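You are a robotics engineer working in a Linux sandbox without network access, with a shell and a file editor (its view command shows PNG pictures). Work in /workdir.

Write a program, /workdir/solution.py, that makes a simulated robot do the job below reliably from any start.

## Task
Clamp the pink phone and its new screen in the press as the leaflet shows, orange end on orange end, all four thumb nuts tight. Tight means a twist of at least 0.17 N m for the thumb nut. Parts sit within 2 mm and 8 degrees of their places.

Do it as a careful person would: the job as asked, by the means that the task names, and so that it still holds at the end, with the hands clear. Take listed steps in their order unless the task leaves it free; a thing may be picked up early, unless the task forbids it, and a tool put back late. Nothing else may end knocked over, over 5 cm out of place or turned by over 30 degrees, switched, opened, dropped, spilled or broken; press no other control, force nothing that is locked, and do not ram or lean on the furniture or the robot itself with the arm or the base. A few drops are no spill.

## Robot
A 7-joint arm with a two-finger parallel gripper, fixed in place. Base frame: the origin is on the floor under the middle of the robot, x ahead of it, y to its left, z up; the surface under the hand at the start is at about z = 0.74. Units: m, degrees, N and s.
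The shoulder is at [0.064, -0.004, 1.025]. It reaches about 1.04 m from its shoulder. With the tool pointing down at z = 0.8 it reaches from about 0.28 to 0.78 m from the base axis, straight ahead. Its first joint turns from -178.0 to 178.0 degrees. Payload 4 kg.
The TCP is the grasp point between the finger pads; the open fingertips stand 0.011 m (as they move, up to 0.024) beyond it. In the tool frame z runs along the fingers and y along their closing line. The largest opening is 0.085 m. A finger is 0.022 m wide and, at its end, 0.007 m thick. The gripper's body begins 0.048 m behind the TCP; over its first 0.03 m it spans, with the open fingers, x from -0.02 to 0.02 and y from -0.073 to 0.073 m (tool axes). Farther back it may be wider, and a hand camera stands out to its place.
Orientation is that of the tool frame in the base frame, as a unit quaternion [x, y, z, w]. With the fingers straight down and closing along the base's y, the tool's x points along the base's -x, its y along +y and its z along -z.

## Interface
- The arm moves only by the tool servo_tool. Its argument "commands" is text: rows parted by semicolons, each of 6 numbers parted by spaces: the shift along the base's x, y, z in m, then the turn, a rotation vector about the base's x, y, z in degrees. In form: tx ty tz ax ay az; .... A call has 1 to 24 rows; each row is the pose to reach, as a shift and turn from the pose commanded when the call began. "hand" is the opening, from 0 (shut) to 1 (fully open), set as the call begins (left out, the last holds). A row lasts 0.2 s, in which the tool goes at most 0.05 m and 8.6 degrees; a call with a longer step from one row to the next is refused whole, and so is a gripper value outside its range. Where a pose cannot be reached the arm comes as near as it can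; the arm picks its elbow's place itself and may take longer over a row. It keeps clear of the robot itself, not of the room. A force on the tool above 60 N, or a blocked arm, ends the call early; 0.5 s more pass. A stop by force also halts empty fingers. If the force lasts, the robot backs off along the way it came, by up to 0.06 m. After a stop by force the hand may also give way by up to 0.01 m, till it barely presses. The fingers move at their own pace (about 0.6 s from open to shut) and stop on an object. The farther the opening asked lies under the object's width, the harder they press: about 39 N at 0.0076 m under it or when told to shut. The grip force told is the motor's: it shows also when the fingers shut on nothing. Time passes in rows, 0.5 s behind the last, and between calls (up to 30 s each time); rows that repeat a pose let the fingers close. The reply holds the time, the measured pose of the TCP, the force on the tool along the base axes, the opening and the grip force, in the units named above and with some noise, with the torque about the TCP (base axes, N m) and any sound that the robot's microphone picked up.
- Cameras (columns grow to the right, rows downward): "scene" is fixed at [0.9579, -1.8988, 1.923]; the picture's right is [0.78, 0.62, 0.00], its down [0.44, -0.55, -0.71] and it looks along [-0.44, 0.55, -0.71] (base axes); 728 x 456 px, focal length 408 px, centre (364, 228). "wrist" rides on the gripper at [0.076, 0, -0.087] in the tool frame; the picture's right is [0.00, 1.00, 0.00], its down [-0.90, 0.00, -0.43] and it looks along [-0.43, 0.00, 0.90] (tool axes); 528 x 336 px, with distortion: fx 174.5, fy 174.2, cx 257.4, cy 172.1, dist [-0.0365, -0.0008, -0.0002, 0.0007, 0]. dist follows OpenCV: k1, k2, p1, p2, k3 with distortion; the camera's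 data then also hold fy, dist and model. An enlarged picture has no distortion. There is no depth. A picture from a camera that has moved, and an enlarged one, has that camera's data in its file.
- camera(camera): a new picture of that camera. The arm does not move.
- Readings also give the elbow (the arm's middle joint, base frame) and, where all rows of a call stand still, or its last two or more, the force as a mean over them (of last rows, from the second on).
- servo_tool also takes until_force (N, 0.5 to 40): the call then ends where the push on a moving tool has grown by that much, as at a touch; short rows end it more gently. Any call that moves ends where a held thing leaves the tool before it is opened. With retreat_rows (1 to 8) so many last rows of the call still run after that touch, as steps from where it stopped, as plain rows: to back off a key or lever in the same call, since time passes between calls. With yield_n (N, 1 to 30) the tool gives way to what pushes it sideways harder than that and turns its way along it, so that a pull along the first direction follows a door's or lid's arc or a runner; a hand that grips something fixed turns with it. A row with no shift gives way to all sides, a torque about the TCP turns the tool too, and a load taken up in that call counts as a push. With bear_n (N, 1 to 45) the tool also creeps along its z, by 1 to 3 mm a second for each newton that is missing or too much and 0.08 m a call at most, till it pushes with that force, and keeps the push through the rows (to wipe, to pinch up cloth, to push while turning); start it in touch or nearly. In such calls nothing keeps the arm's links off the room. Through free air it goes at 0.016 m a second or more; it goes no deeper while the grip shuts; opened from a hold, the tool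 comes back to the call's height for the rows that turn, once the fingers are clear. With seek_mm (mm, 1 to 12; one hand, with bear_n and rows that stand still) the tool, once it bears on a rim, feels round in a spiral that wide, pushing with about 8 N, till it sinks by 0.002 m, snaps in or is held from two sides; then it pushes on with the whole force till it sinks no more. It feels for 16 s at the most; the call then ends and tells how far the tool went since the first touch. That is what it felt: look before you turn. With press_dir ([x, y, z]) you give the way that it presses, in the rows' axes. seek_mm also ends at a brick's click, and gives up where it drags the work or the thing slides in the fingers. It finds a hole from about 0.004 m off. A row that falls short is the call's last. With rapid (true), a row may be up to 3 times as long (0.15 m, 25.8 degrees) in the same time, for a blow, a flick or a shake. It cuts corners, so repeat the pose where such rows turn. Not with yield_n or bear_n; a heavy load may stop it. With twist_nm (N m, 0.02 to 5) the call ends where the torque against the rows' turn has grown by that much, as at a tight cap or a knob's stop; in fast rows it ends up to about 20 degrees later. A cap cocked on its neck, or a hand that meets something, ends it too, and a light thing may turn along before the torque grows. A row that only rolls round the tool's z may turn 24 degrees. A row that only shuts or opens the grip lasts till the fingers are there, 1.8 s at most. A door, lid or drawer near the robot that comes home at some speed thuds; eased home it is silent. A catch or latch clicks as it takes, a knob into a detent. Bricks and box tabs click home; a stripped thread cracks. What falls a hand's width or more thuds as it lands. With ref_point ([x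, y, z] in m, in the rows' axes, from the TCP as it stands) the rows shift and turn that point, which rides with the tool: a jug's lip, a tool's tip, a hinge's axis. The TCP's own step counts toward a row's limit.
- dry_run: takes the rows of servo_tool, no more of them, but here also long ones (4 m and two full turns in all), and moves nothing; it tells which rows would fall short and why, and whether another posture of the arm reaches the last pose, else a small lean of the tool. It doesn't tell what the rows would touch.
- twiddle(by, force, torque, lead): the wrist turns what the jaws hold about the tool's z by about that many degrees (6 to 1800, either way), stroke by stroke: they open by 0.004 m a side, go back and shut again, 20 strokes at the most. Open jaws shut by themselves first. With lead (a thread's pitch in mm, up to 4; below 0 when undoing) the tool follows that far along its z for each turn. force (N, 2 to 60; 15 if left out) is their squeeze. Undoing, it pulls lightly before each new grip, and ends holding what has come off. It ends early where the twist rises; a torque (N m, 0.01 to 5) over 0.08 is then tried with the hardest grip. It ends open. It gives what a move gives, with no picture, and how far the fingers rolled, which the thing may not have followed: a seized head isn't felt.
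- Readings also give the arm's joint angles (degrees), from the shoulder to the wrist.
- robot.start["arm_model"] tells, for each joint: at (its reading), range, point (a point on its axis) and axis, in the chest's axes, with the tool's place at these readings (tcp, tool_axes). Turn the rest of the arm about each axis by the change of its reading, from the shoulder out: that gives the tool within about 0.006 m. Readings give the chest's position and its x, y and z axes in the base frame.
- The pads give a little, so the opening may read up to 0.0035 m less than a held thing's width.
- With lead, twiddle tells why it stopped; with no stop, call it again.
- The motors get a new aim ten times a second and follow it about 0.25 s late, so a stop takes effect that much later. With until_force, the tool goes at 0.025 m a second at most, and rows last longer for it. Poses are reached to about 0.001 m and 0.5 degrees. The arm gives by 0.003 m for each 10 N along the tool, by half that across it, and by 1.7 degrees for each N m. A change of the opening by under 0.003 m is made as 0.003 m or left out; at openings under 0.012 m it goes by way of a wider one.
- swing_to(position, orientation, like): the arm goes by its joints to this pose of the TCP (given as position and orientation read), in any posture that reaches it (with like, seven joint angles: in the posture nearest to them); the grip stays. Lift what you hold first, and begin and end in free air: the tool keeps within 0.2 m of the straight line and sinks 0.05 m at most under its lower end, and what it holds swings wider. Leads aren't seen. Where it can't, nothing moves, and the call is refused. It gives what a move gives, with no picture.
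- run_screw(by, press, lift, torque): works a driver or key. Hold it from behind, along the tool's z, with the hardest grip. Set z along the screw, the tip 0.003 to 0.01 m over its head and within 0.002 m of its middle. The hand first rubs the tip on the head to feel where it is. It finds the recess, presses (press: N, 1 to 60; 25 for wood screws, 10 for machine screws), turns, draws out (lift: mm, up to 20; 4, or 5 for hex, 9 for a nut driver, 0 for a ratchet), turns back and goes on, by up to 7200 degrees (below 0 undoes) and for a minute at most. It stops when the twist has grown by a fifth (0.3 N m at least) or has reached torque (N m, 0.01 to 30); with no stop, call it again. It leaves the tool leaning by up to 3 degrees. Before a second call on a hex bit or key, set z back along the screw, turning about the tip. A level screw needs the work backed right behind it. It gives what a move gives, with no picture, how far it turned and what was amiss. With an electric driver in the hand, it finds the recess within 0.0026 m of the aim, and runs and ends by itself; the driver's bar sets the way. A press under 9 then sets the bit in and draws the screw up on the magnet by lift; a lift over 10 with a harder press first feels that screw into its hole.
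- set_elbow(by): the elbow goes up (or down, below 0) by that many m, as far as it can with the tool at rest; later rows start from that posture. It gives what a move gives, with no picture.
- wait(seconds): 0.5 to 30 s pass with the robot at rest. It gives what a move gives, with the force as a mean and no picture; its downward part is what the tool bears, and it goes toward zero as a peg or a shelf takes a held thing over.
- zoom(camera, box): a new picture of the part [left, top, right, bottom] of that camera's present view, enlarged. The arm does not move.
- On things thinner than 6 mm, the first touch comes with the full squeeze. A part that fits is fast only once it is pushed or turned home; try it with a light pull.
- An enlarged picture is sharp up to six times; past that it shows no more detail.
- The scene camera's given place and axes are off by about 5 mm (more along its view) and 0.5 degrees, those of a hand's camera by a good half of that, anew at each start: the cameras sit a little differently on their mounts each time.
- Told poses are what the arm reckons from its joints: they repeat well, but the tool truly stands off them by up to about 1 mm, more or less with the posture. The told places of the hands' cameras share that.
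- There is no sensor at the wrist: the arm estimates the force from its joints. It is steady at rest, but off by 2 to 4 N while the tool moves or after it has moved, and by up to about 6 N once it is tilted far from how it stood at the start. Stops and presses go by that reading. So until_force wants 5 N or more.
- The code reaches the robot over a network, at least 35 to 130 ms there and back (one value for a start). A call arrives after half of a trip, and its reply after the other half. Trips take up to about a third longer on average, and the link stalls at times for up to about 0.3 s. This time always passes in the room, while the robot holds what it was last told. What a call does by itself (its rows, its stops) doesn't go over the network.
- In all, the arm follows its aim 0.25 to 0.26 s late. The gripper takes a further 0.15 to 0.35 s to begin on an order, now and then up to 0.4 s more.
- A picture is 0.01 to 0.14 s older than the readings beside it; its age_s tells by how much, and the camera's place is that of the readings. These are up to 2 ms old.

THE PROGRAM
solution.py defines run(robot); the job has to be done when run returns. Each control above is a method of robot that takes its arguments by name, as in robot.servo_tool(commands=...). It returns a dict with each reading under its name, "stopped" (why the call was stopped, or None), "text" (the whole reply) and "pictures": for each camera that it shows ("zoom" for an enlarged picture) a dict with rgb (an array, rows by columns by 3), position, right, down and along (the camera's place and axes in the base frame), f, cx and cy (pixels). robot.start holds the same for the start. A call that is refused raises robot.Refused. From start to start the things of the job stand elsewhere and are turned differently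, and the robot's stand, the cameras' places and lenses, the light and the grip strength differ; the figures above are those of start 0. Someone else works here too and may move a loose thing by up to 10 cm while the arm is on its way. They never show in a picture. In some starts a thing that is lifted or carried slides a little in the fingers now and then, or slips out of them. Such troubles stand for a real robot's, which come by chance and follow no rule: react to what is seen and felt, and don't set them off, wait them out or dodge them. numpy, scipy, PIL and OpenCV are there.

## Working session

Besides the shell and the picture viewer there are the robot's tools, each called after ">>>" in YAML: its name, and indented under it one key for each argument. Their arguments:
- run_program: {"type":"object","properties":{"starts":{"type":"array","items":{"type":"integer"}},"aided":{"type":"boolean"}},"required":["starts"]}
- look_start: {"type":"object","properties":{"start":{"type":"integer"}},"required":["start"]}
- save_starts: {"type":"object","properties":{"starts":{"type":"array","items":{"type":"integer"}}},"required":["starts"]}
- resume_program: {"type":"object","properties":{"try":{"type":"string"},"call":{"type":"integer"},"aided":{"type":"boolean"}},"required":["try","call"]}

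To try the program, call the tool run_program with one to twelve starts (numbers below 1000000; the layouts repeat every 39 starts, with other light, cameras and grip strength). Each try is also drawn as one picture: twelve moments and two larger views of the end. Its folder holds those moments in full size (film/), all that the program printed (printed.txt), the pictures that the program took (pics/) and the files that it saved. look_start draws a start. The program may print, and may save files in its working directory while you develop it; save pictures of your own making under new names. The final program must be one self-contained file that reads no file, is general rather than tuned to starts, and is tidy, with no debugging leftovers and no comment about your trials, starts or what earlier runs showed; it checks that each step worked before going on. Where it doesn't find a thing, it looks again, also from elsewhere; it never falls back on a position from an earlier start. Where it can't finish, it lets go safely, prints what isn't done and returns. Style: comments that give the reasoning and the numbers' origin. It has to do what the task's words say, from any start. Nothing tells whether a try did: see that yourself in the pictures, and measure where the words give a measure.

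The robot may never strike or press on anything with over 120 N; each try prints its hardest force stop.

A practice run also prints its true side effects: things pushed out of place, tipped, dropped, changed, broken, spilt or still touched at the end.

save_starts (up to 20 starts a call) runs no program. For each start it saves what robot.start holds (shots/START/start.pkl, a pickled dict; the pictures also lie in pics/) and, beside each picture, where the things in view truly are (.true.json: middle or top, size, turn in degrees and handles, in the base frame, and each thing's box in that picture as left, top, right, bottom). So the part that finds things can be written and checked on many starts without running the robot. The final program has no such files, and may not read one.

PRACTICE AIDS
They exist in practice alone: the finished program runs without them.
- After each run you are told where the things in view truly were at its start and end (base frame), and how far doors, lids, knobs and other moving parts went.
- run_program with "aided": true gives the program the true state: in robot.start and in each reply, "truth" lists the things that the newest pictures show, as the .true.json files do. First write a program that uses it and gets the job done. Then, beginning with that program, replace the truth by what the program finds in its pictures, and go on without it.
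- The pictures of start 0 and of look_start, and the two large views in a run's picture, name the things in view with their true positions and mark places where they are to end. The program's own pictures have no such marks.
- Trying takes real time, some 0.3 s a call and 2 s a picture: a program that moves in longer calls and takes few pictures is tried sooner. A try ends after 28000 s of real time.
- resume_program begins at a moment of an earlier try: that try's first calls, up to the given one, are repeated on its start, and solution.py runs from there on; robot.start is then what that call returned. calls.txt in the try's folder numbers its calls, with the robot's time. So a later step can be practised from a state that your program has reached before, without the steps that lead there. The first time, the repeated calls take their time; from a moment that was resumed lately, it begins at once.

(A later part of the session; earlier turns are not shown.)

```bash
cd /workdir && ls -la . src tools && cat src/a_geometry.py src/b_kit.py
```

```text
.:
total 64
drwxr-xr-x  9 agent agent 4096 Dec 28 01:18 .
drwxr-xr-x 22 root  root  4096 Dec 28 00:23 ..
-rw-r--r--  1 agent agent 6334 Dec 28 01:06 collect.py
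-rw-r--r--  1 agent agent 2153 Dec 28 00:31 lib0.py
-rw-r--r--  1 agent agent 2994 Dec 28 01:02 lib1.py
drwxr-xr-x  2 agent agent 4096 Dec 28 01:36 out
drwxr-xr-x  2 agent agent 4096 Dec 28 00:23 pics
drwxr-xr-x 25 agent agent 4096 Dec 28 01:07 runs
drwxr-xr-x 41 agent agent 4096 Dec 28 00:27 shots
-rw-r--r--  1 agent agent 6334 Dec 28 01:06 solution.py
drwxr-xr-x  2 agent agent 4096 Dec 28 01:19 src
drwxr-xr-x  3 agent agent 4096 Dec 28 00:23 start0
drwxr-xr-x  2 agent agent 4096 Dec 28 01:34 tools

src:
total 48
drwxr-xr-x 2 agent agent  4096 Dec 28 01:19 .
drwxr-xr-x 9 agent agent  4096 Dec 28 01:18 ..
-rw-r--r-- 1 agent agent  6352 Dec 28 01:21 a_geometry.py
-rw-r--r-- 1 agent agent  5253 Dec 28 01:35 b_kit.py
-rw-r--r-- 1 agent agent 12239 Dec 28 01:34 c_vision.py
-rw-r--r-- 1 agent agent 10312 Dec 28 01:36 d_finding.py

tools:
total 80
drwxr-xr-x 2 agent agent 4096 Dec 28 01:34 .
drwxr-xr-x 9 agent agent 4096 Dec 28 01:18 ..
-rw-r--r-- 1 agent agent 3858 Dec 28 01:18 collect_pad.py
-rw-r--r-- 1 agent agent 1724 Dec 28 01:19 dev.py
-rw-r--r-- 1 agent agent  314 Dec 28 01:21 ed.py
-rw-r--r-- 1 agent agent 1675 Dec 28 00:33 g1.py
-rw-r--r-- 1 agent agent 1505 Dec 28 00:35 g2.py
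-rw-r--r-- 1 agent agent 1176 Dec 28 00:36 g3.py
-rw-r--r-- 1 agent agent 4985 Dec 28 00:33 geo.py
-rw-r--r-- 1 agent agent  623 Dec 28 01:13 m.py
-rw-r--r-- 1 agent agent  671 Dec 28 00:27 mont.py
-rw-r--r-- 1 agent agent  722 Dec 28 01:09 sv.py
-rw-r--r-- 1 agent agent 1999 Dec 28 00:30 t1.py
-rw-r--r-- 1 agent agent 1080 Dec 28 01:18 t_cal.py
-rw-r--r-- 1 agent agent 1504 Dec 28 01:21 t_close.py
-rw-r--r-- 1 agent agent 1751 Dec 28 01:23 t_dim.py
-rw-r--r-- 1 agent agent  602 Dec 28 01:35 t_leaf.py
-rw-r--r-- 1 agent agent 1085 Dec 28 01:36 t_spot.py
-rw-r--r-- 1 agent agent  700 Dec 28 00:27 truthplot.py
import cv2
import numpy as np
from scipy.spatial.transform import Rotation

X, Y, Z = np.eye(3)


# ---------------------------------------------------------------- poses

def frame(rotation=np.eye(3), place=(0, 0, 0)):
    pose = np.eye(4)
    pose[:3, :3], pose[:3, 3] = rotation, place
    return pose


def turn(vector):
    return Rotation.from_rotvec(vector, degrees=True).as_matrix()


def rotvec(rotation):
    return Rotation.from_matrix(rotation).as_rotvec(degrees=True)


def flat(x=0., y=0., z=0., yaw=0.):
    return frame(turn(yaw * Z), (x, y, z))


def shifted(pose, by):
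    return frame(pose[:3, :3], pose[:3, 3] + by)


def inverse(pose):
    return frame(pose[:3, :3].T, -pose[:3, :3].T @ pose[:3, 3])


def carry(pose, points):
    return np.asarray(points, float) @ pose[:3, :3].T + pose[:3, 3]


def norm(vectors):
    return np.linalg.norm(vectors, axis=-1)


def unit(vectors):
    return vectors / np.maximum(norm(vectors), 1e-9)[..., None]


def arc(cosine):
    return np.degrees(np.arccos(np.clip(cosine, -1, 1)))


def bearing(vector):
    return np.degrees(np.arctan2(vector[..., 1], vector[..., 0]))


def grid(xs, ys=(0,), zs=(0,)):
    return np.stack(np.meshgrid(xs, ys, zs, indexing='ij'), -1).reshape(-1, 3).astype(float)


def span(half, step):
    """Evenly spaced values over -half..half, with 0 among them."""
    return np.arange(-round(half / step), round(half / step) + 1) * step


# ---------------------------------------------------------------- shapes

def outline(hx, hy, radius=0., at=(0, 0)):
    """Anticlockwise rounded rectangle; a circle where the radius equals both half sizes."""
    points = []
    for quarter, corner in enumerate(((1, 1), (-1, 1), (-1, -1), (1, -1))):
        angle = np.radians(90 * quarter + np.linspace(0, 90, 9))
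        points.append(np.multiply(corner, (hx - radius, hy - radius))
                      + radius * np.c_[np.cos(angle), np.sin(angle)])
    points = np.vstack(points)
    return points[norm(points - np.roll(points, 1, 0)) > 1e-6] + at


def circle(radius, at=(0, 0)):
    return outline(radius, radius, radius, at)


def loft(step, *levels):
    """Samples along the edges of a body drawn through (outline, z) levels.

    A row holds a point, the edge's direction, the normals of the two faces that meet
    there and the length it stands for.
    """
    rings = np.array([np.c_[line, np.full(len(line), z)] for line, z in levels])
    along, rise = np.roll(rings, -1, 1) - rings, np.diff(rings, axis=0)
    walls = unit(np.cross(along[:-1], rise))
    cap = np.broadcast_to(Z, (1,) + rings.shape[1:])
    edges = np.concatenate([
        np.concatenate([rings, along, np.concatenate([-cap, walls]), np.concatenate([walls, cap])], 2),
        np.concatenate([rings[:-1], rise, walls, np.roll(walls, 1, 1)], 2)]).reshape(-1, 12)
    rows = []
    for edge in edges:
        length = norm(edge[3:6])
        count = int(np.ceil(length / step))
        rows += [np.r_[edge[:3] + edge[3:6] * (k + .5) / count, edge[3:6] / length, edge[6:], length / count]
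                 for k in range(count)]
    return np.array(rows)


class Shape:
    """A body as rounded boxes (x, y, z, half sizes, corner radius) and as the edges it shows."""

    def __init__(self, boxes, edges=()):
        self.boxes = np.array(boxes, float)
        self.radius = (norm(self.boxes[:, :3]) + norm(self.boxes[:, 3:6])).max()
        if len(edges):
            self.edges = np.vstack(edges)
            self.sharp = (self.edges[:, 6:9] * self.edges[:, 9:12]).sum(1) < .85

    def distance(self, points):
        """Signed distance of points from the body, below 0 inside."""
        least = np.inf
        for box in self.boxes:
            beyond = np.abs(points - box[:3]) - box[3:6]
            x, y = beyond[..., 0] + box[6], beyond[..., 1] + box[6]
            side = np.hypot(np.maximum(x, 0), np.maximum(y, 0)) + np.minimum(np.maximum(x, y), 0) - box[6]
            z = beyond[..., 2]
            least = np.minimum(least, np.hypot(np.maximum(side, 0), np.maximum(z, 0))
                               + np.minimum(np.maximum(side, z), 0))
        return least

    def skin(self, step):
        """Points over the body's surface, about `step` apart."""
        points = []
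        for box in self.boxes:
            cube = grid(*(np.linspace(-1, 1, 1 + int(np.ceil(2 * half / step))) for half in box[3:6]))
            cube = cube[np.abs(cube).max(1) == 1] * box[3:6]
            over = np.maximum(np.abs(cube[:, :2]) - box[3:5] + box[6], 0)
            cube[:, :2] -= np.sign(cube[:, :2]) * unit(over) * np.maximum(norm(over) - box[6], 0)[:, None]
            points.append(cube + box[:3])
        return np.vstack(points)

    def seen_from(self, eye):
        """Points, directions and weights of the edges that show from `eye`.

        A fold between two faces in view counts half, as both may be lit alike, and less where
        one is seen edge-on, as it then falls together with the outline.
        """
        ray = unit(eye - self.edges[:, :3])
        first, second = ((self.edges[:, k:k + 3] * ray).sum(1) for k in (6, 9))
        fold = self.sharp * np.clip(2.5 * np.minimum(first, second), 0, .5)
        weight = self.edges[:, 12] * np.maximum((first > 0) != (second > 0), fold)
        edges, ray, weight = self.edges[weight > 0], ray[weight > 0], weight[weight > 0]
        steps = np.arange(1.5, min(self.radius, 50) + 2, 3)[:, None, None]
        clear = self.distance(edges[:, :3] + steps * ray).min(0) > -.3
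        return edges[clear, :3], edges[clear, 3:6], weight[clear]


def mark(line, z, worth=1., step=2.):
    """Edges of a hole's rim or a coloured patch on the top (z > 0) or the underside of a body."""
    edges = loft(step, (line, z), (line, z + 1))
    edges = edges[edges[:, 2] == z]
    edges[:, 6:9], edges[:, 9:12], edges[:, 12] = Z, -Z, edges[:, 12] * worth
    return edges


def prism(hx, hy, radius, height, holes=(), patches=(), step=2.):
    """A hole is short but tells a round part's lean better than its outline does, so it counts double."""
    line, z = outline(hx, hy, radius), height / 2
    return Shape([(0, 0, 0, hx, hy, z, radius)],
                 [loft(step, (line, -z), (line, z))] + [mark(hole, end, 2) for hole in holes for end in (z, -z)]
                 + [mark(patch, z, step=step) for patch in patches])


# ---------------------------------------------------------------- the kit
# Sizes were measured by fitting these shapes to pictures of the kit from many sides.
# A part's origin is its middle. The press's is the middle of its base's top face, with x
# along it to the robot's right and y away from the robot.

CORNERS = ((1, 1), (-1, 1), (-1, -1), (1, -1))
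BASE_HEIGHT, PAD_HEIGHT, STUD_TIP = 14., 5., 49.4
STUDS = [np.multiply(corner, (36., 47.)) for corner in CORNERS]
PEGS = [np.multiply(corner, (69.4, 36.4)) for corner in CORNERS]
BOARD_HEIGHT, RISER_HEIGHT = 5., 12.  # green boards, and the strips on them that hold up the long parts


def press_shape():
    boxes = [(0, 0, -7, 86, 62, 7, 6.7), (0, 0, 2.5, 51, 25, 2.5, 4.5)]
    base, pad = outline(86, 62, 6.7), outline(51, 25, 4.5)
    edges = [loft(4, (base, -BASE_HEIGHT), (base, 0)), loft(4, (pad, 0), (pad, PAD_HEIGHT))]
    edges[0] = edges[0][edges[0][:, 2] == 0]  # the foot is lost in the base's own shadow
    for stud, peg in zip(STUDS, PEGS):
        boxes += [(*stud, 12.35, 6, 6, 12.35, 6), (*stud, 24.5, 3, 3, 24.5, 3), (*peg, 4.2, 3.4, 3.4, 4.2, 0)]
        edges += [loft(4, (circle(6, stud), 0), (circle(6, stud), 24.7)),
                  loft(4, (circle(3, stud), 24.7), (circle(3, stud), 48.4), (circle(2, stud), STUD_TIP)),
                  loft(3, (outline(3.4, 3.4, at=peg), 0), (outline(3.4, 3.4, at=peg), 8.6),
                       (outline(2.4, 2.4, at=peg), 9.6))]
    return Shape(boxes, edges)


def block_shape():
    def ell(notch):
        return np.array([(11.5, 11.5), (-11.5, 11.5), (-11.5, notch), (notch, notch), (notch, -11.5), (11.5, -11.5)])

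    hole = outline(3.7, 3.7, at=(4.5, 4.5))
    return Shape([(5.5, 0, 0, 6, 11.5, 9.5, 0), (0, 5.5, 0, 11.5, 6, 9.5, 0)],
                 [loft(2, (ell(-2.5), -9.5), (ell(-2.5), 7.5), (ell(-.5), 9.5)), mark(hole, 9.5), mark(hole, -9.5)])


def nut_shape():
    """A wheel 24 x 10 mm on a collar 4 mm high."""
    wheel, collar, hole = circle(12), circle(6), circle(3.2)
    return Shape([(0, 0, 2, 12, 12, 5, 12), (0, 0, -5, 6, 6, 2, 6)],
                 [loft(2, (wheel, -3), (wheel, 7)), loft(2, (collar, -7), (collar, -3)), mark(hole, 7, 2), mark(hole, -7, 2)])


PRESS = press_shape()
LEAFLET_DEPTH, LEAFLET_HEIGHT = 193., 265.  # a leaflet is the sloping face of a wedge


class Kind:
    """One sort of part.

    paint: (colour, points) pairs by which it is told from other things.
    bite: how far above its underside the fingertips should end.
    spin: the turn about its z after which it counts as the same (0: any).
    """

    def __init__(self, name, shape, size, paint, bite, spin):
        self.name, self.shape, self.paint, self.bite, self.spin = name, shape, paint, bite, spin
        self.size = np.array(size, float)
        self.long = size[0] > 50
        self.skin = shape.skin(6)


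def on_circle(radius, z):
    return np.c_[circle(radius), np.full(32, z)]


def slab(height, *patches):
    return prism(62, 29, 7, height, patches=patches, step=4)


BLOCK = Kind('corner block', block_shape(), (23, 23, 19),
             [('white', np.vstack([grid((-9, -6, -3), (2, 6, 9.5), [9.5]), grid((2, 6, 9.5), (-9, -6, -3), [9.5])]))],
             bite=4, spin=360)
PHONE = Kind('phone', slab(7, outline(58.3, 25.3, 3.5)), (124, 58, 7),
             [('pink', grid(span(50, 10), (-27.2, 27.2), [3.5])), ('orange', grid((47, 53), span(9, 3), [3.5]))],
             bite=-1, spin=360)
SCREEN = Kind('screen', slab(2.6), (124, 58, 2.6),
              [('black', grid(np.arange(-56, 44, 8), span(24, 8), [1.3])),
               ('orange', grid((51.5, 57.5), span(9, 3), [1.3]))],
              bite=-3, spin=360)
PLATE = Kind('pressure plate', slab(10), (124, 58, 10),
             [('bare', grid(span(54, 6), span(22, 5.5), [5])), ('bare', grid((-53, -50, 50, 53), span(9, 3), [5]))],
             bite=1, spin=180)
BAR = Kind('clamp bar', prism(58, 9, 2, 8, [circle(3.4, (x, 0)) for x in (-47, 47)], step=3), (116, 18, 8),
           [('red', grid(span(40, 5), (-5, 0, 5), [4]))], bite=0, spin=180)
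BUFFER = Kind('buffer', prism(8, 8, 8, 10, [circle(3.3)]), (16, 16, 10), [('yellow', on_circle(5.7, 5))], bite=2, spin=0)
NUT = Kind('thumb nut', nut_shape(), (24, 24, 14), [('black', on_circle(7.5, 7))], bite=2.5, spin=0)


# ---------------------------------------------------------------- the hand

def fingertip(opening):
    """How far the tips stand beyond the TCP: 11 mm when open, 24 mm shut, on links 57.5 mm long."""
    return np.sqrt(57.5 ** 2 - (opening / 2 - 5.5) ** 2) - 33


def finger_shape(opening):
    """Pads (22 mm wide, 7 mm thick), the thicker links behind them and the knuckles."""
    tip, gap = fingertip(opening), opening / 2
    return Shape([box for side in (1, -1) for box in (
        (0, side * (gap + 3.75), tip - 19, 11, 3.75, 19, 0),
        (0, side * (gap + 10), tip - 28, 8, 4, 19, 0),
        (0, side * (gap + 15), tip - 47, 14, 12, 13, 0),
        (0, side * (gap / 2 + 19), (tip - 128) / 2, 20, gap / 2 + 12, (tip + 28) / 2, 0))])


# The gripper's body, the wrist behind it and the camera on its bracket, taken generously.
HAND_BODY = Shape([(0, 0, -63, 20, 40, 15, 0), (0, 0, -200, 48, 48, 122, 48), (70, 0, -105, 28, 35, 24, 0)]).skin(20)
```

```bash
cd /workdir && cat src/c_vision.py src/d_finding.py
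```

```text
# ---------------------------------------------------------------- seeing

class Lens:
    """What is learnt about the wrist camera: the error of its told pose, and its colour cast."""

    def __init__(self):
        self.error, self.white = np.eye(4), np.ones(3, np.float32)


class View:
    """One enlarged, undistorted picture with the tool's pose at that moment."""

    def __init__(self, picture, tool, opening, lens):
        axes = Rotation.from_matrix(np.c_[picture['right'], picture['down'], picture['along']]).as_matrix()
        self.told, self.tool, self.lens = frame(axes, np.multiply(picture['position'], 1000)), tool, lens
        self.focal, self.centre = picture['f'], np.array([picture['cx'], picture['cy']]) - .5
        self.rgb = cv2.GaussianBlur(np.asarray(picture['rgb'], np.float32), (0, 0), np.clip(self.focal / 600, .9, 1.4))
        # The colour gradient's tensor, of the square root so that edges in the dark count too.
        # Most of a picture is plain, so its median is the grain, which serves as the unit.
        root = np.sqrt(self.rgb + 10)
        gx, gy = (cv2.Sobel(root, cv2.CV_32F, k, 1 - k) for k in (1, 0))
        tensor = np.dstack([(gx * gx).sum(2), (gx * gy).sum(2), (gy * gy).sum(2)])
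        self.tensor = tensor / max(float(np.median(tensor[..., 0] + tensor[..., 2])), .02)
        self.free = np.zeros(self.rgb.shape[:2], np.uint8)
        self.free[3:-3, 3:-3] = 1
        self.known = {}
        for box in finger_shape(opening).boxes:
            self.hide(carry(tool, box[:3] + grid(*[(-1, 1)] * 3) * (box[3:6] + .5)))

    def hide(self, corners):
        """Leaves out of account what the convex body with these corners covers."""
        corners = corners[carry(inverse(self.camera), corners)[:, 2] > 5]
        if len(corners):
            cv2.fillConvexPoly(self.free, cv2.convexHull(self.project(corners).astype(np.int32)), 0)
        self.known = {}

    @property
    def camera(self):
        return self.told @ self.lens.error

    def project(self, points):
        local = carry(inverse(self.camera), points)
        return local[..., :2] / np.maximum(local[..., 2:], 5) * self.focal + self.centre

    def scale(self, points):
        """Pixels per mm at these points."""
        return self.focal / np.maximum(carry(inverse(self.camera), points)[..., 2], 5)

    def read(self, image, points):
        """Values of an image of this view where the points appear; 0 outside it."""
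        pixels = self.project(points).astype(np.float32)
        pixels = pixels.reshape(-1, *pixels.shape[-2:])
        values = cv2.remap(image, pixels, None, cv2.INTER_NEAREST)
        return values.reshape(np.shape(points)[:-1] + image.shape[2:])

    def shows(self, points):
        return self.read(self.free, points) > 0

    def colour(self, name):
        """Mask of one of the kit's colours, by ratios of the channels, which light does not change."""
        if name in self.known:
            return self.known[name]
        r, g, b = cv2.split(self.rgb / self.lens.white + 4)
        value, low = np.maximum(np.maximum(r, g), b), np.minimum(np.minimum(r, g), b)
        usual = np.median(value[self.free > 0])
        green = (g > 1.07 * r) & (g > 1.05 * b)
        masks = {
            'teal': lambda: (r < .55 * np.minimum(g, b)) & (b > 30),
            'yellow': lambda: (b < .55 * g) & (r > .98 * g) & (r < 1.5 * g),
            'orange': lambda: (r > 1.45 * g) & (g > 1.25 * b),
            'red': lambda: (r > 1.9 * g) & (r > 1.9 * b),
            'pink': lambda: (r > 1.2 * g) & (b > 1.05 * g),
            'green': lambda: green,
            'black': lambda: (value < .68 * usual) & (value - low < .25 * value + 5),
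            'white': lambda: (low > .75 * value) & ~green & (value > .75 * usual),
            'bare': lambda: (low > .75 * value) & ~green & (value > .55 * usual) & (self.busy() < 4),
        }
        return self.known.setdefault(name, masks[name]().astype(np.uint8))

    def busy(self):
        """Edge strength in any direction."""
        return np.sqrt(self.tensor[..., 0] + self.tensor[..., 2])

    def edge_maps(self, tolerance):
        """For 8 directions, how plainly an edge of that direction runs within `tolerance` pixels (0..1)."""
        tolerance = round(2 * tolerance) / 2
        if tolerance in self.known:
            return self.known[tolerance]
        size = 2 * int(tolerance * .5) + 1
        maps = []
        for angle in np.arange(8) * np.pi / 8:
            strength = clarity(across(self.tensor, np.cos(angle), np.sin(angle))).astype(np.float32)
            strength = cv2.GaussianBlur(cv2.dilate(strength, np.ones((size, size))), (0, 0), tolerance * .5)
            maps.append(np.where(self.free, strength, np.float32(.35)))
        return self.known.setdefault(tolerance, np.array(maps))

    def edges(self, shape, pose, others=()):
        """The shape's edges in this view, less those behind other things."""
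        eye = self.camera[:3, 3]
        points, directions, weights = shape.seen_from(carry(inverse(pose), eye))
        world = carry(pose, points)
        keep = self.shows(world)
        rays = world + np.arange(0, 100, 3)[:, None, None] * unit(eye - world)
        for other, where in others:
            keep &= other.distance(carry(inverse(where), rays)).min(0) > .8
        return points[keep], directions[keep], weights[keep]

    def normals(self, points, directions):
        tangents = unit(self.project(points + .1 * directions) - self.project(points))
        return np.c_[tangents[:, 1], -tangents[:, 0]]

    def nearest_edges(self, points, normals, reach):
        """How far along each normal the picture's edge lies (pixels), and how plain it is (0..1)."""
        steps = span(reach + 1, .5)
        pixels = self.project(points)[:, None] + steps[:, None] * normals[:, None]
        tensor = cv2.remap(self.tensor, pixels.astype(np.float32), None, cv2.INTER_CUBIC)
        strength = across(tensor, normals[:, :1], normals[:, 1:])
        before, here, after = strength[:, :-2], strength[:, 1:-1], strength[:, 2:]
        merit = ((here >= before) & (here > after)) * np.sqrt(here) * np.exp(-(steps[1:-1] / reach) ** 2)
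        best = np.arange(len(points)), merit.argmax(1)
        before, here, after = before[best], here[best], after[best]
        fraction = np.clip((before - after) / np.minimum(before - 2 * here + after, -1e-6), -1, 1) / 2
        return steps[1:-1][best[1]] + .5 * fraction, clarity(here) * (merit[best] > 0)


def across(tensor, nx, ny):
    """Gradient across an edge of normal (nx, ny), less that along it."""
    across2 = tensor[..., 0] * nx * nx + 2 * tensor[..., 1] * nx * ny + tensor[..., 2] * ny * ny
    return np.sqrt(np.maximum(3 * across2 - 2 * (tensor[..., 0] + tensor[..., 2]), 0))


def clarity(strength):
    """0 for grain (under 1.5 times its median), rising towards 1 for a plain edge."""
    excess = np.maximum(strength - 1.5, 0)
    return excess / (excess + 2)


def search(view, shape, poses, shifts, tolerance, keep=5, others=()):
    """Tries every pose at every shift against the picture's edges; returns the best few poses.

    An edge that is found adds to the score and one that is missing takes from it, so a pose that
    explains more of the picture beats one that shows little. `tolerance` is in mm.
    """
    camera = view.camera
    maps = view.edge_maps(max(1.5, tolerance * view.scale(poses[0][:3, 3])))
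    height, width = maps.shape[1:]
    moves = (shifts @ camera[:3, :3]).astype(np.float32)
    results = []
    for pose in poses:
        if others:
            points, directions, weights = view.edges(shape, pose, others)
        else:
            points, directions, weights = shape.seen_from(carry(inverse(pose), camera[:3, 3]))
        if len(points) < 8:
            continue
        # 70 points spread evenly by weight stand for them all.
        pick = np.searchsorted(np.cumsum(weights), (np.arange(70) + .5) / 70 * weights.sum())
        points = carry(pose, points[pick])
        layer = np.round(bearing(view.normals(points, directions[pick] @ pose[:3, :3].T)) / 22.5).astype(int) % 8
        local = carry(inverse(camera), points).astype(np.float32)
        zoom = np.float32(view.focal) / np.maximum(local[:, 2] + moves[:, 2:], 5)
        u, v = (np.clip((local[:, k] + moves[:, k:k + 1]) * zoom + np.float32(view.centre[k] + .5), 0, limit - 1)
                .astype(np.int32) for k, limit in enumerate((width, height)))
        score = (maps[layer, v, u].mean(1) - .35) * weights.sum()
        for _ in range(min(keep, 1 + len(shifts) // 600)):
            best = score.argmax()
            results.append((score[best], shifted(pose, shifts[best])))
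            score[norm(shifts - shifts[best]) < 8 * tolerance] = -np.inf
    chosen = []
    probe = shape.radius * np.eye(3)
    for _, pose in sorted(results, key=lambda result: -result[0]):
        if all(norm(carry(pose, probe) - carry(other, probe)).max() > 2.5 * tolerance for other in chosen):
            chosen.append(pose)
            if len(chosen) == keep:
                break
    return chosen


class Fit:
    """A fitted pose; support is the share of the expected edges found there, score their net length."""

    def __init__(self, pose, support=0., score=-np.inf):
        self.pose, self.support, self.score = pose, support, score


def fit(views, shape, pose, doubt, reaches=(2, 1.2, .7, .5), others=(), axes=np.eye(3), calibrate=False):
    """Moves the shape till its edges lie on those of the pictures (robust Gauss-Newton).

    doubt: how far the first pose may be off along and about `axes` (3 mm, 3 degrees).
    reaches: how far from each edge the picture is searched in each round (mm).
    calibrate: the error of the camera's told pose is solved for too.
    """
    lens = views[0].lens
    # The told pose of a hand camera is good to about 3 mm (more along its view) and 0.3 degrees.
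    stiffness = 1 / np.r_[doubt, [3, 3, 5, .4, .4, .4]] ** 2
    unknowns = 12 if calibrate else 6
    moved, shown = np.zeros(12), None
    for reach in reaches:
        if shown is None or not others:
            shown = [view.edges(shape, pose, others) for view in views]
        rows = []
        for view, (points, directions, weights) in zip(views, shown):
            if len(points) < 4:
                continue
            camera, points = view.camera, carry(pose, points)
            normals = view.normals(points, directions @ pose[:3, :3].T)
            scale = view.scale(points)
            pixels = max(2., reach * np.median(scale))
            offset, plain = view.nearest_edges(points, normals, pixels)
            local = carry(inverse(camera), points)
            pull = np.c_[normals, -(normals * local[:, :2]).sum(1) / local[:, 2]] * scale[:, None]
            world = pull @ camera[:3, :3].T
            rows.append(np.c_[world @ axes, np.radians(np.cross(points - pose[:3, 3], world)) @ axes,
                              -pull, -np.radians(np.cross(local, pull)),
                              offset, plain, weights, np.full(len(points), pixels)])
        if not rows:
            return Fit(pose)
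        rows = np.vstack(rows)
        slopes, (offset, plain, weights, pixels) = rows[:, :unknowns], rows[:, 12:].T
        step, trust = np.zeros(12), plain * weights / weights.mean()
        for softness in (1, .5, .3, .3):
            # Neighbouring samples share their errors, so each counts as good to a pixel only.
            weight = trust / (1 + ((offset - slopes @ step[:unknowns]) / (softness * pixels)) ** 2) ** 2
            step[:unknowns] = np.linalg.solve(slopes.T @ (slopes * weight[:, None]) + np.diag(stiffness[:unknowns]),
                                              slopes.T @ (weight * offset) - (stiffness * moved)[:unknowns])
        moved += step
        pose = frame(turn(axes @ step[3:6]) @ pose[:3, :3], pose[:3, 3] + axes @ step[:3])
        if calibrate:
            lens.error = lens.error @ frame(turn(step[9:]), step[6:9])
    found = np.minimum(1, 1.5 * plain) * np.exp(-((offset - slopes @ step[:unknowns]) / (.6 * pixels)) ** 2)
    return Fit(pose, found @ weights / weights.sum(), (found - .45) @ weights / len(views) - 2 * stiffness[:3] @ moved[:3] ** 2)


# ---------------------------------------------------------------- finding things

def painted(view, kind, pose):
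    """The share of the part's marks that have their colour (of the worst colour)."""
    eye = carry(inverse(pose), view.camera[:3, 3])
    shares = []
    for colour, points in kind.paint:
        if not kind.long:  # small parts may lie any way up, so their whole near side is read
            points = kind.skin[kind.shape.distance(kind.skin + 2 * unit(eye - kind.skin)) > .8] * .8
        points = carry(pose, points)
        points = points[view.shows(points)]
        shares.append(view.read(view.colour(colour), points).mean() if len(points) else .5)
    return min(shares)


def attitudes(kind, tumbled=False):
    """The ways a part may lie: flat, leaning on something or, after a fall, on any side."""
    if kind.long:
        return [turn(yaw * Z) for yaw in range(0, 180, 4)]
    leans = [np.eye(3)] + [turn(lean * turn(way * Z) @ X) for lean, ways in ((15, 6), (32, 12))
                           for way in np.arange(ways) * 360 / ways]
    if kind.spin == 0:
        return leans + [turn(lean * turn(way * Z) @ X) for lean in range(50, 181, 16) if tumbled for way in range(0, 360, 15)]
    sides = [turn(lean * axis) for axis in (X, Y) for lean in (-115, -90, -65, 65, 90, 115)] \
        + [turn(180 * X), turn(90 * unit(Y - X))]
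    return [turn(yaw * Z) @ lean for lean in leans + sides * tumbled for yaw in range(0, 360, 10)]


def settle(views, kind, poses, doubt, others=(), axes=np.eye(3), reaches=(2.5, 1.5, 1, .7, .5)):
    """Fits the part from each first guess and returns the best fit whose colours are right."""
    best = Fit(poses[0] if len(poses) else None)
    for pose in poses:
        found = fit(views, kind.shape, pose, doubt, reaches, others, axes)
        if found.score > best.score:
            # A long part's outline does not tell its ends apart; its orange tab does.
            ends = [found.pose, found.pose @ flat(yaw=180)][:1 + kind.long]
            shares = [np.mean([painted(view, kind, end) for view in views]) for end in ends]
            if max(shares) > .4:
                best = Fit(ends[int(np.argmax(shares))], found.support, found.score)
    return best


def close_fit(views, kind, near, tumbled=False, others=()):
    """The pose of a part whose middle is within some 8 mm of that of the pose `near`."""
    if kind.long:
        poses = [near @ frame(turn((roll, pitch, yaw))) for roll, pitch, yaw in
                 grid(span(24, 12) if tumbled else [0], span(24, 8) if tumbled else [0], span(8, 2))]
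        doubt = (5, 5, 5) + ((8, 8, 3) if tumbled else (1, 1, 3))
    else:
        poses, doubt = [frame(way, near[:3, 3]) for way in attitudes(kind, tumbled)], (5, 5, 4, 12, 12, 12)
    guesses = []
    for view in views:
        guesses += search(view, kind.shape, poses, grid(span(8, 1.3), span(8, 1.3)), 1.3, 8 // len(views) + 2)
    return settle(views, kind, guesses, doubt, others)


def plan_view(view, image, level, step):
    """An image of this view as seen from straight above on the plane z = level, and its cells' places."""
    eye = view.camera[:3, 3]
    height, width = view.free.shape
    rays = np.c_[(grid((0, width), (0, height))[:, :2] - view.centre) / view.focal, np.ones(4)] @ view.camera[:3, :3].T
    corners = eye + rays * ((level - eye[2]) / np.minimum(rays[:, 2:], -.5))
    xs, ys = (np.arange(low, high, step) for low, high in zip(corners.min(0)[:2], corners.max(0)[:2]))
    places = grid(xs, ys, [level]).reshape(len(xs), len(ys), 3)
    return view.read(image, places), places


def disc_mean(image, inner, outer):
    reach = np.arange(-int(outer), int(outer) + 1)
    radius = np.hypot(reach[:, None], reach)
    kernel = ((radius >= inner) & (radius <= outer)).astype(np.float32)
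    return cv2.filter2D(image.astype(np.float32), -1, kernel / kernel.sum())


def spot_small(view, kind, table):
    """Patches of the part's colour and size that stand out from what is round them, with how well they do."""
    step, radius, eye = 1.5, kind.size[0] / 2, view.camera[:3, 3]
    level = table + 2 + kind.size[2] * .7
    mask, places = plan_view(view, view.colour(kind.paint[0][0]), level, step)
    seen = view.shows(places)
    if kind is not BUFFER:
        # Black and white are told against the surroundings: the arm's own shadow lies over the bench.
        value = view.read((view.rgb / view.lens.white).mean(2), places)
        value[~seen] = np.median(value[seen])
        around = cv2.medianBlur(np.clip(value, 0, 255).astype(np.uint8), 41) + 1.
        mask = mask * (value > 1.13 * around if kind is BLOCK else value < .68 * around)
    mask = mask * seen
    merit = disc_mean(mask, 0, .9 * radius / step) - disc_mean(mask, (radius + 5) / step, (radius + 12) / step)
    merit *= disc_mean(seen, 0, (radius + 2) / step) > .95
    patches = []
    while merit.max() > .35 and len(patches) < 8:
        place = places[np.unravel_index(merit.argmax(), merit.shape)]
        patches.append((merit.max(), place + (place - eye) * .2 * kind.size[2] / (eye[2] - level)))
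        merit[norm(places - place) < 1.6 * radius] = 0
    return patches


def spot_long(view, kind, table):
    """Outlines of the part's size, tried wherever its main colour fills enough of the ground."""
    level = table + RISER_HEIGHT + kind.size[2] / 2 - 3
    colour = kind.paint[-1 if kind is PHONE else 0][0]
    mask, places = plan_view(view, view.colour(colour) & view.free, level, 3)
    if kind is PHONE:  # its middle is mixed, but lies 50 mm from its orange tab
        likely = disc_mean(mask, 13, 20) > .01
    else:
        likely = disc_mean(mask, 0, .4 * kind.size[1] / 3) > .5
    if not likely.any():
        return []
    shifts = places[likely]
    middle = shifts.mean(0)
    return search(view, kind.shape, [frame(way, middle) for way in attitudes(kind)], shifts - middle, 2.5, 6)


def spot(view, kind, table):
    """What looks like a part of this kind in a wide view, as (likeness from 0 to 1, pose)."""
    seen = []
    if kind.long:
        for pose in spot_long(view, kind, table):
            found = settle([view], kind, [pose], (5, 5, 4, 2, 2, 4), reaches=(4, 3, 2, 1.5))
            whole = view.shows(carry(found.pose, kind.skin)).mean()
            seen.append((found.support * whole * painted(view, kind, found.pose) ** .5, found.pose))
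    else:
        for merit, place in spot_small(view, kind, table):
            poses = [frame(way, place) for way in attitudes(kind)[:36]]
            guesses = search(view, kind.shape, poses, grid(span(4.5, 1.5), span(4.5, 1.5)), 1.5, 2)
            found = settle([view], kind, guesses, (3, 3, 2, 10, 10, 12), reaches=(3, 2, 1.5))
            seen.append((found.support * min(1, merit / .7) ** .5, frame(found.pose[:3, :3], place)))
    return [(likeness, pose) for likeness, pose in seen if likeness > .45]


def spot_press(view, table):
    """The empty press, by its teal pad; None if there is none."""
    mask, places = plan_view(view, view.colour('teal') & view.free, table + BASE_HEIGHT + PAD_HEIGHT, 2)
    for contour in cv2.findContours(mask, cv2.RETR_EXTERNAL, cv2.CHAIN_APPROX_NONE)[0]:
        points = places[contour[:, 0, 1], contour[:, 0, 0], :2].astype(np.float32)
        middle, (length, width), yaw = cv2.minAreaRect(points)
        if length < width:
            length, width, yaw = width, length, yaw + 90
        if abs(length - 100) < 16 and abs(width - 48) < 12:
            pose = flat(*middle, table + BASE_HEIGHT, yaw)
            return pose if pose[:2, 1] @ pose[:2, 3] > 0 else pose @ flat(yaw=180)
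    return None


def spot_leaflets(views, press):
    """The leaflets behind the work, as (half width, pose of the middle of the foot).

    They stand loose, so the hand has to miss them. A foot is a long straight line with bright
    paper behind it and darker bench before it; lines printed on the paper lie further back.
    """
    ws, us, lines = span(800, 2), np.arange(110, 240, 2), []
    for yaw in span(8, .5):
        line = press @ flat(z=-BASE_HEIGHT, yaw=yaw)
        places = carry(line, grid(ws, us)).reshape(len(ws), len(us), 3)
        votes, looks = np.zeros((2, len(ws), len(us)), np.float32)
        for view in views:
            layers = np.dstack([view.rgb[..., 0], view.colour('white'), view.colour('green'), view.free])
            paper, bench, nearer = (view.read(layers, places + by * line[:3, 1]) for by in (3.5, -3.5, -11))
            shown = paper[..., 3] * nearer[..., 3]
            brighter = paper[..., 0] > 1.13 * np.maximum(bench[..., 0], nearer[..., 0])
            votes += shown * brighter * paper[..., 1] * (1 - nearer[..., 2])
            looks += shown
        lines.append((line, (votes > .4 * looks).astype(np.float32)))
    leaflets = []
    while True:
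        fill = np.array([cv2.blur(foot, (3, 61), borderType=cv2.BORDER_CONSTANT) for _, foot in lines])
        longer = np.array([cv2.blur(foot, (3, 201), borderType=cv2.BORDER_CONSTANT) for _, foot in lines])
        if fill.max() < .6:
            return leaflets
        k, i, j = np.unravel_index(((fill >= .6) * (fill + longer + 2 - us / 150)).argmax(), fill.shape)
        line, foot = lines[k]
        # A small part in front of the foot may break the line for up to 40 mm.
        run = cv2.morphologyEx(cv2.morphologyEx(foot[:, j:j + 1], cv2.MORPH_OPEN, np.ones((9, 1))),
                               cv2.MORPH_CLOSE, np.ones((21, 1)))[:, 0] > 0
        run[max(0, i - 10):i + 11] = True
        pieces = np.cumsum(~run)
        low, high = ws[run & (pieces == pieces[i])][[0, -1]]
        leaflets.append(((high - low) / 2 + 1, line @ flat((low + high) / 2, us[j])))
        for _, foot in lines:
            foot[(ws > low - 80) & (ws < high + 80)] = 0


def leaflet_body(half, foot):
    """A tilted box that holds the whole wedge, as (shape, pose)."""
    slope, length = np.degrees(np.arctan2(LEAFLET_HEIGHT, LEAFLET_DEPTH)), np.hypot(LEAFLET_HEIGHT, LEAFLET_DEPTH)
    return Shape([(0, 0, 0, half, length / 2, 85, 0)]), foot @ frame(turn(slope * X)) @ flat(0, length / 2, -85)


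def leaflet_corners(half, foot):
    return carry(foot, np.vstack([grid((-half, half), [LEAFLET_DEPTH * t], (0, LEAFLET_HEIGHT * t))
                                  for t in np.linspace(0, 1, 12)]))
```

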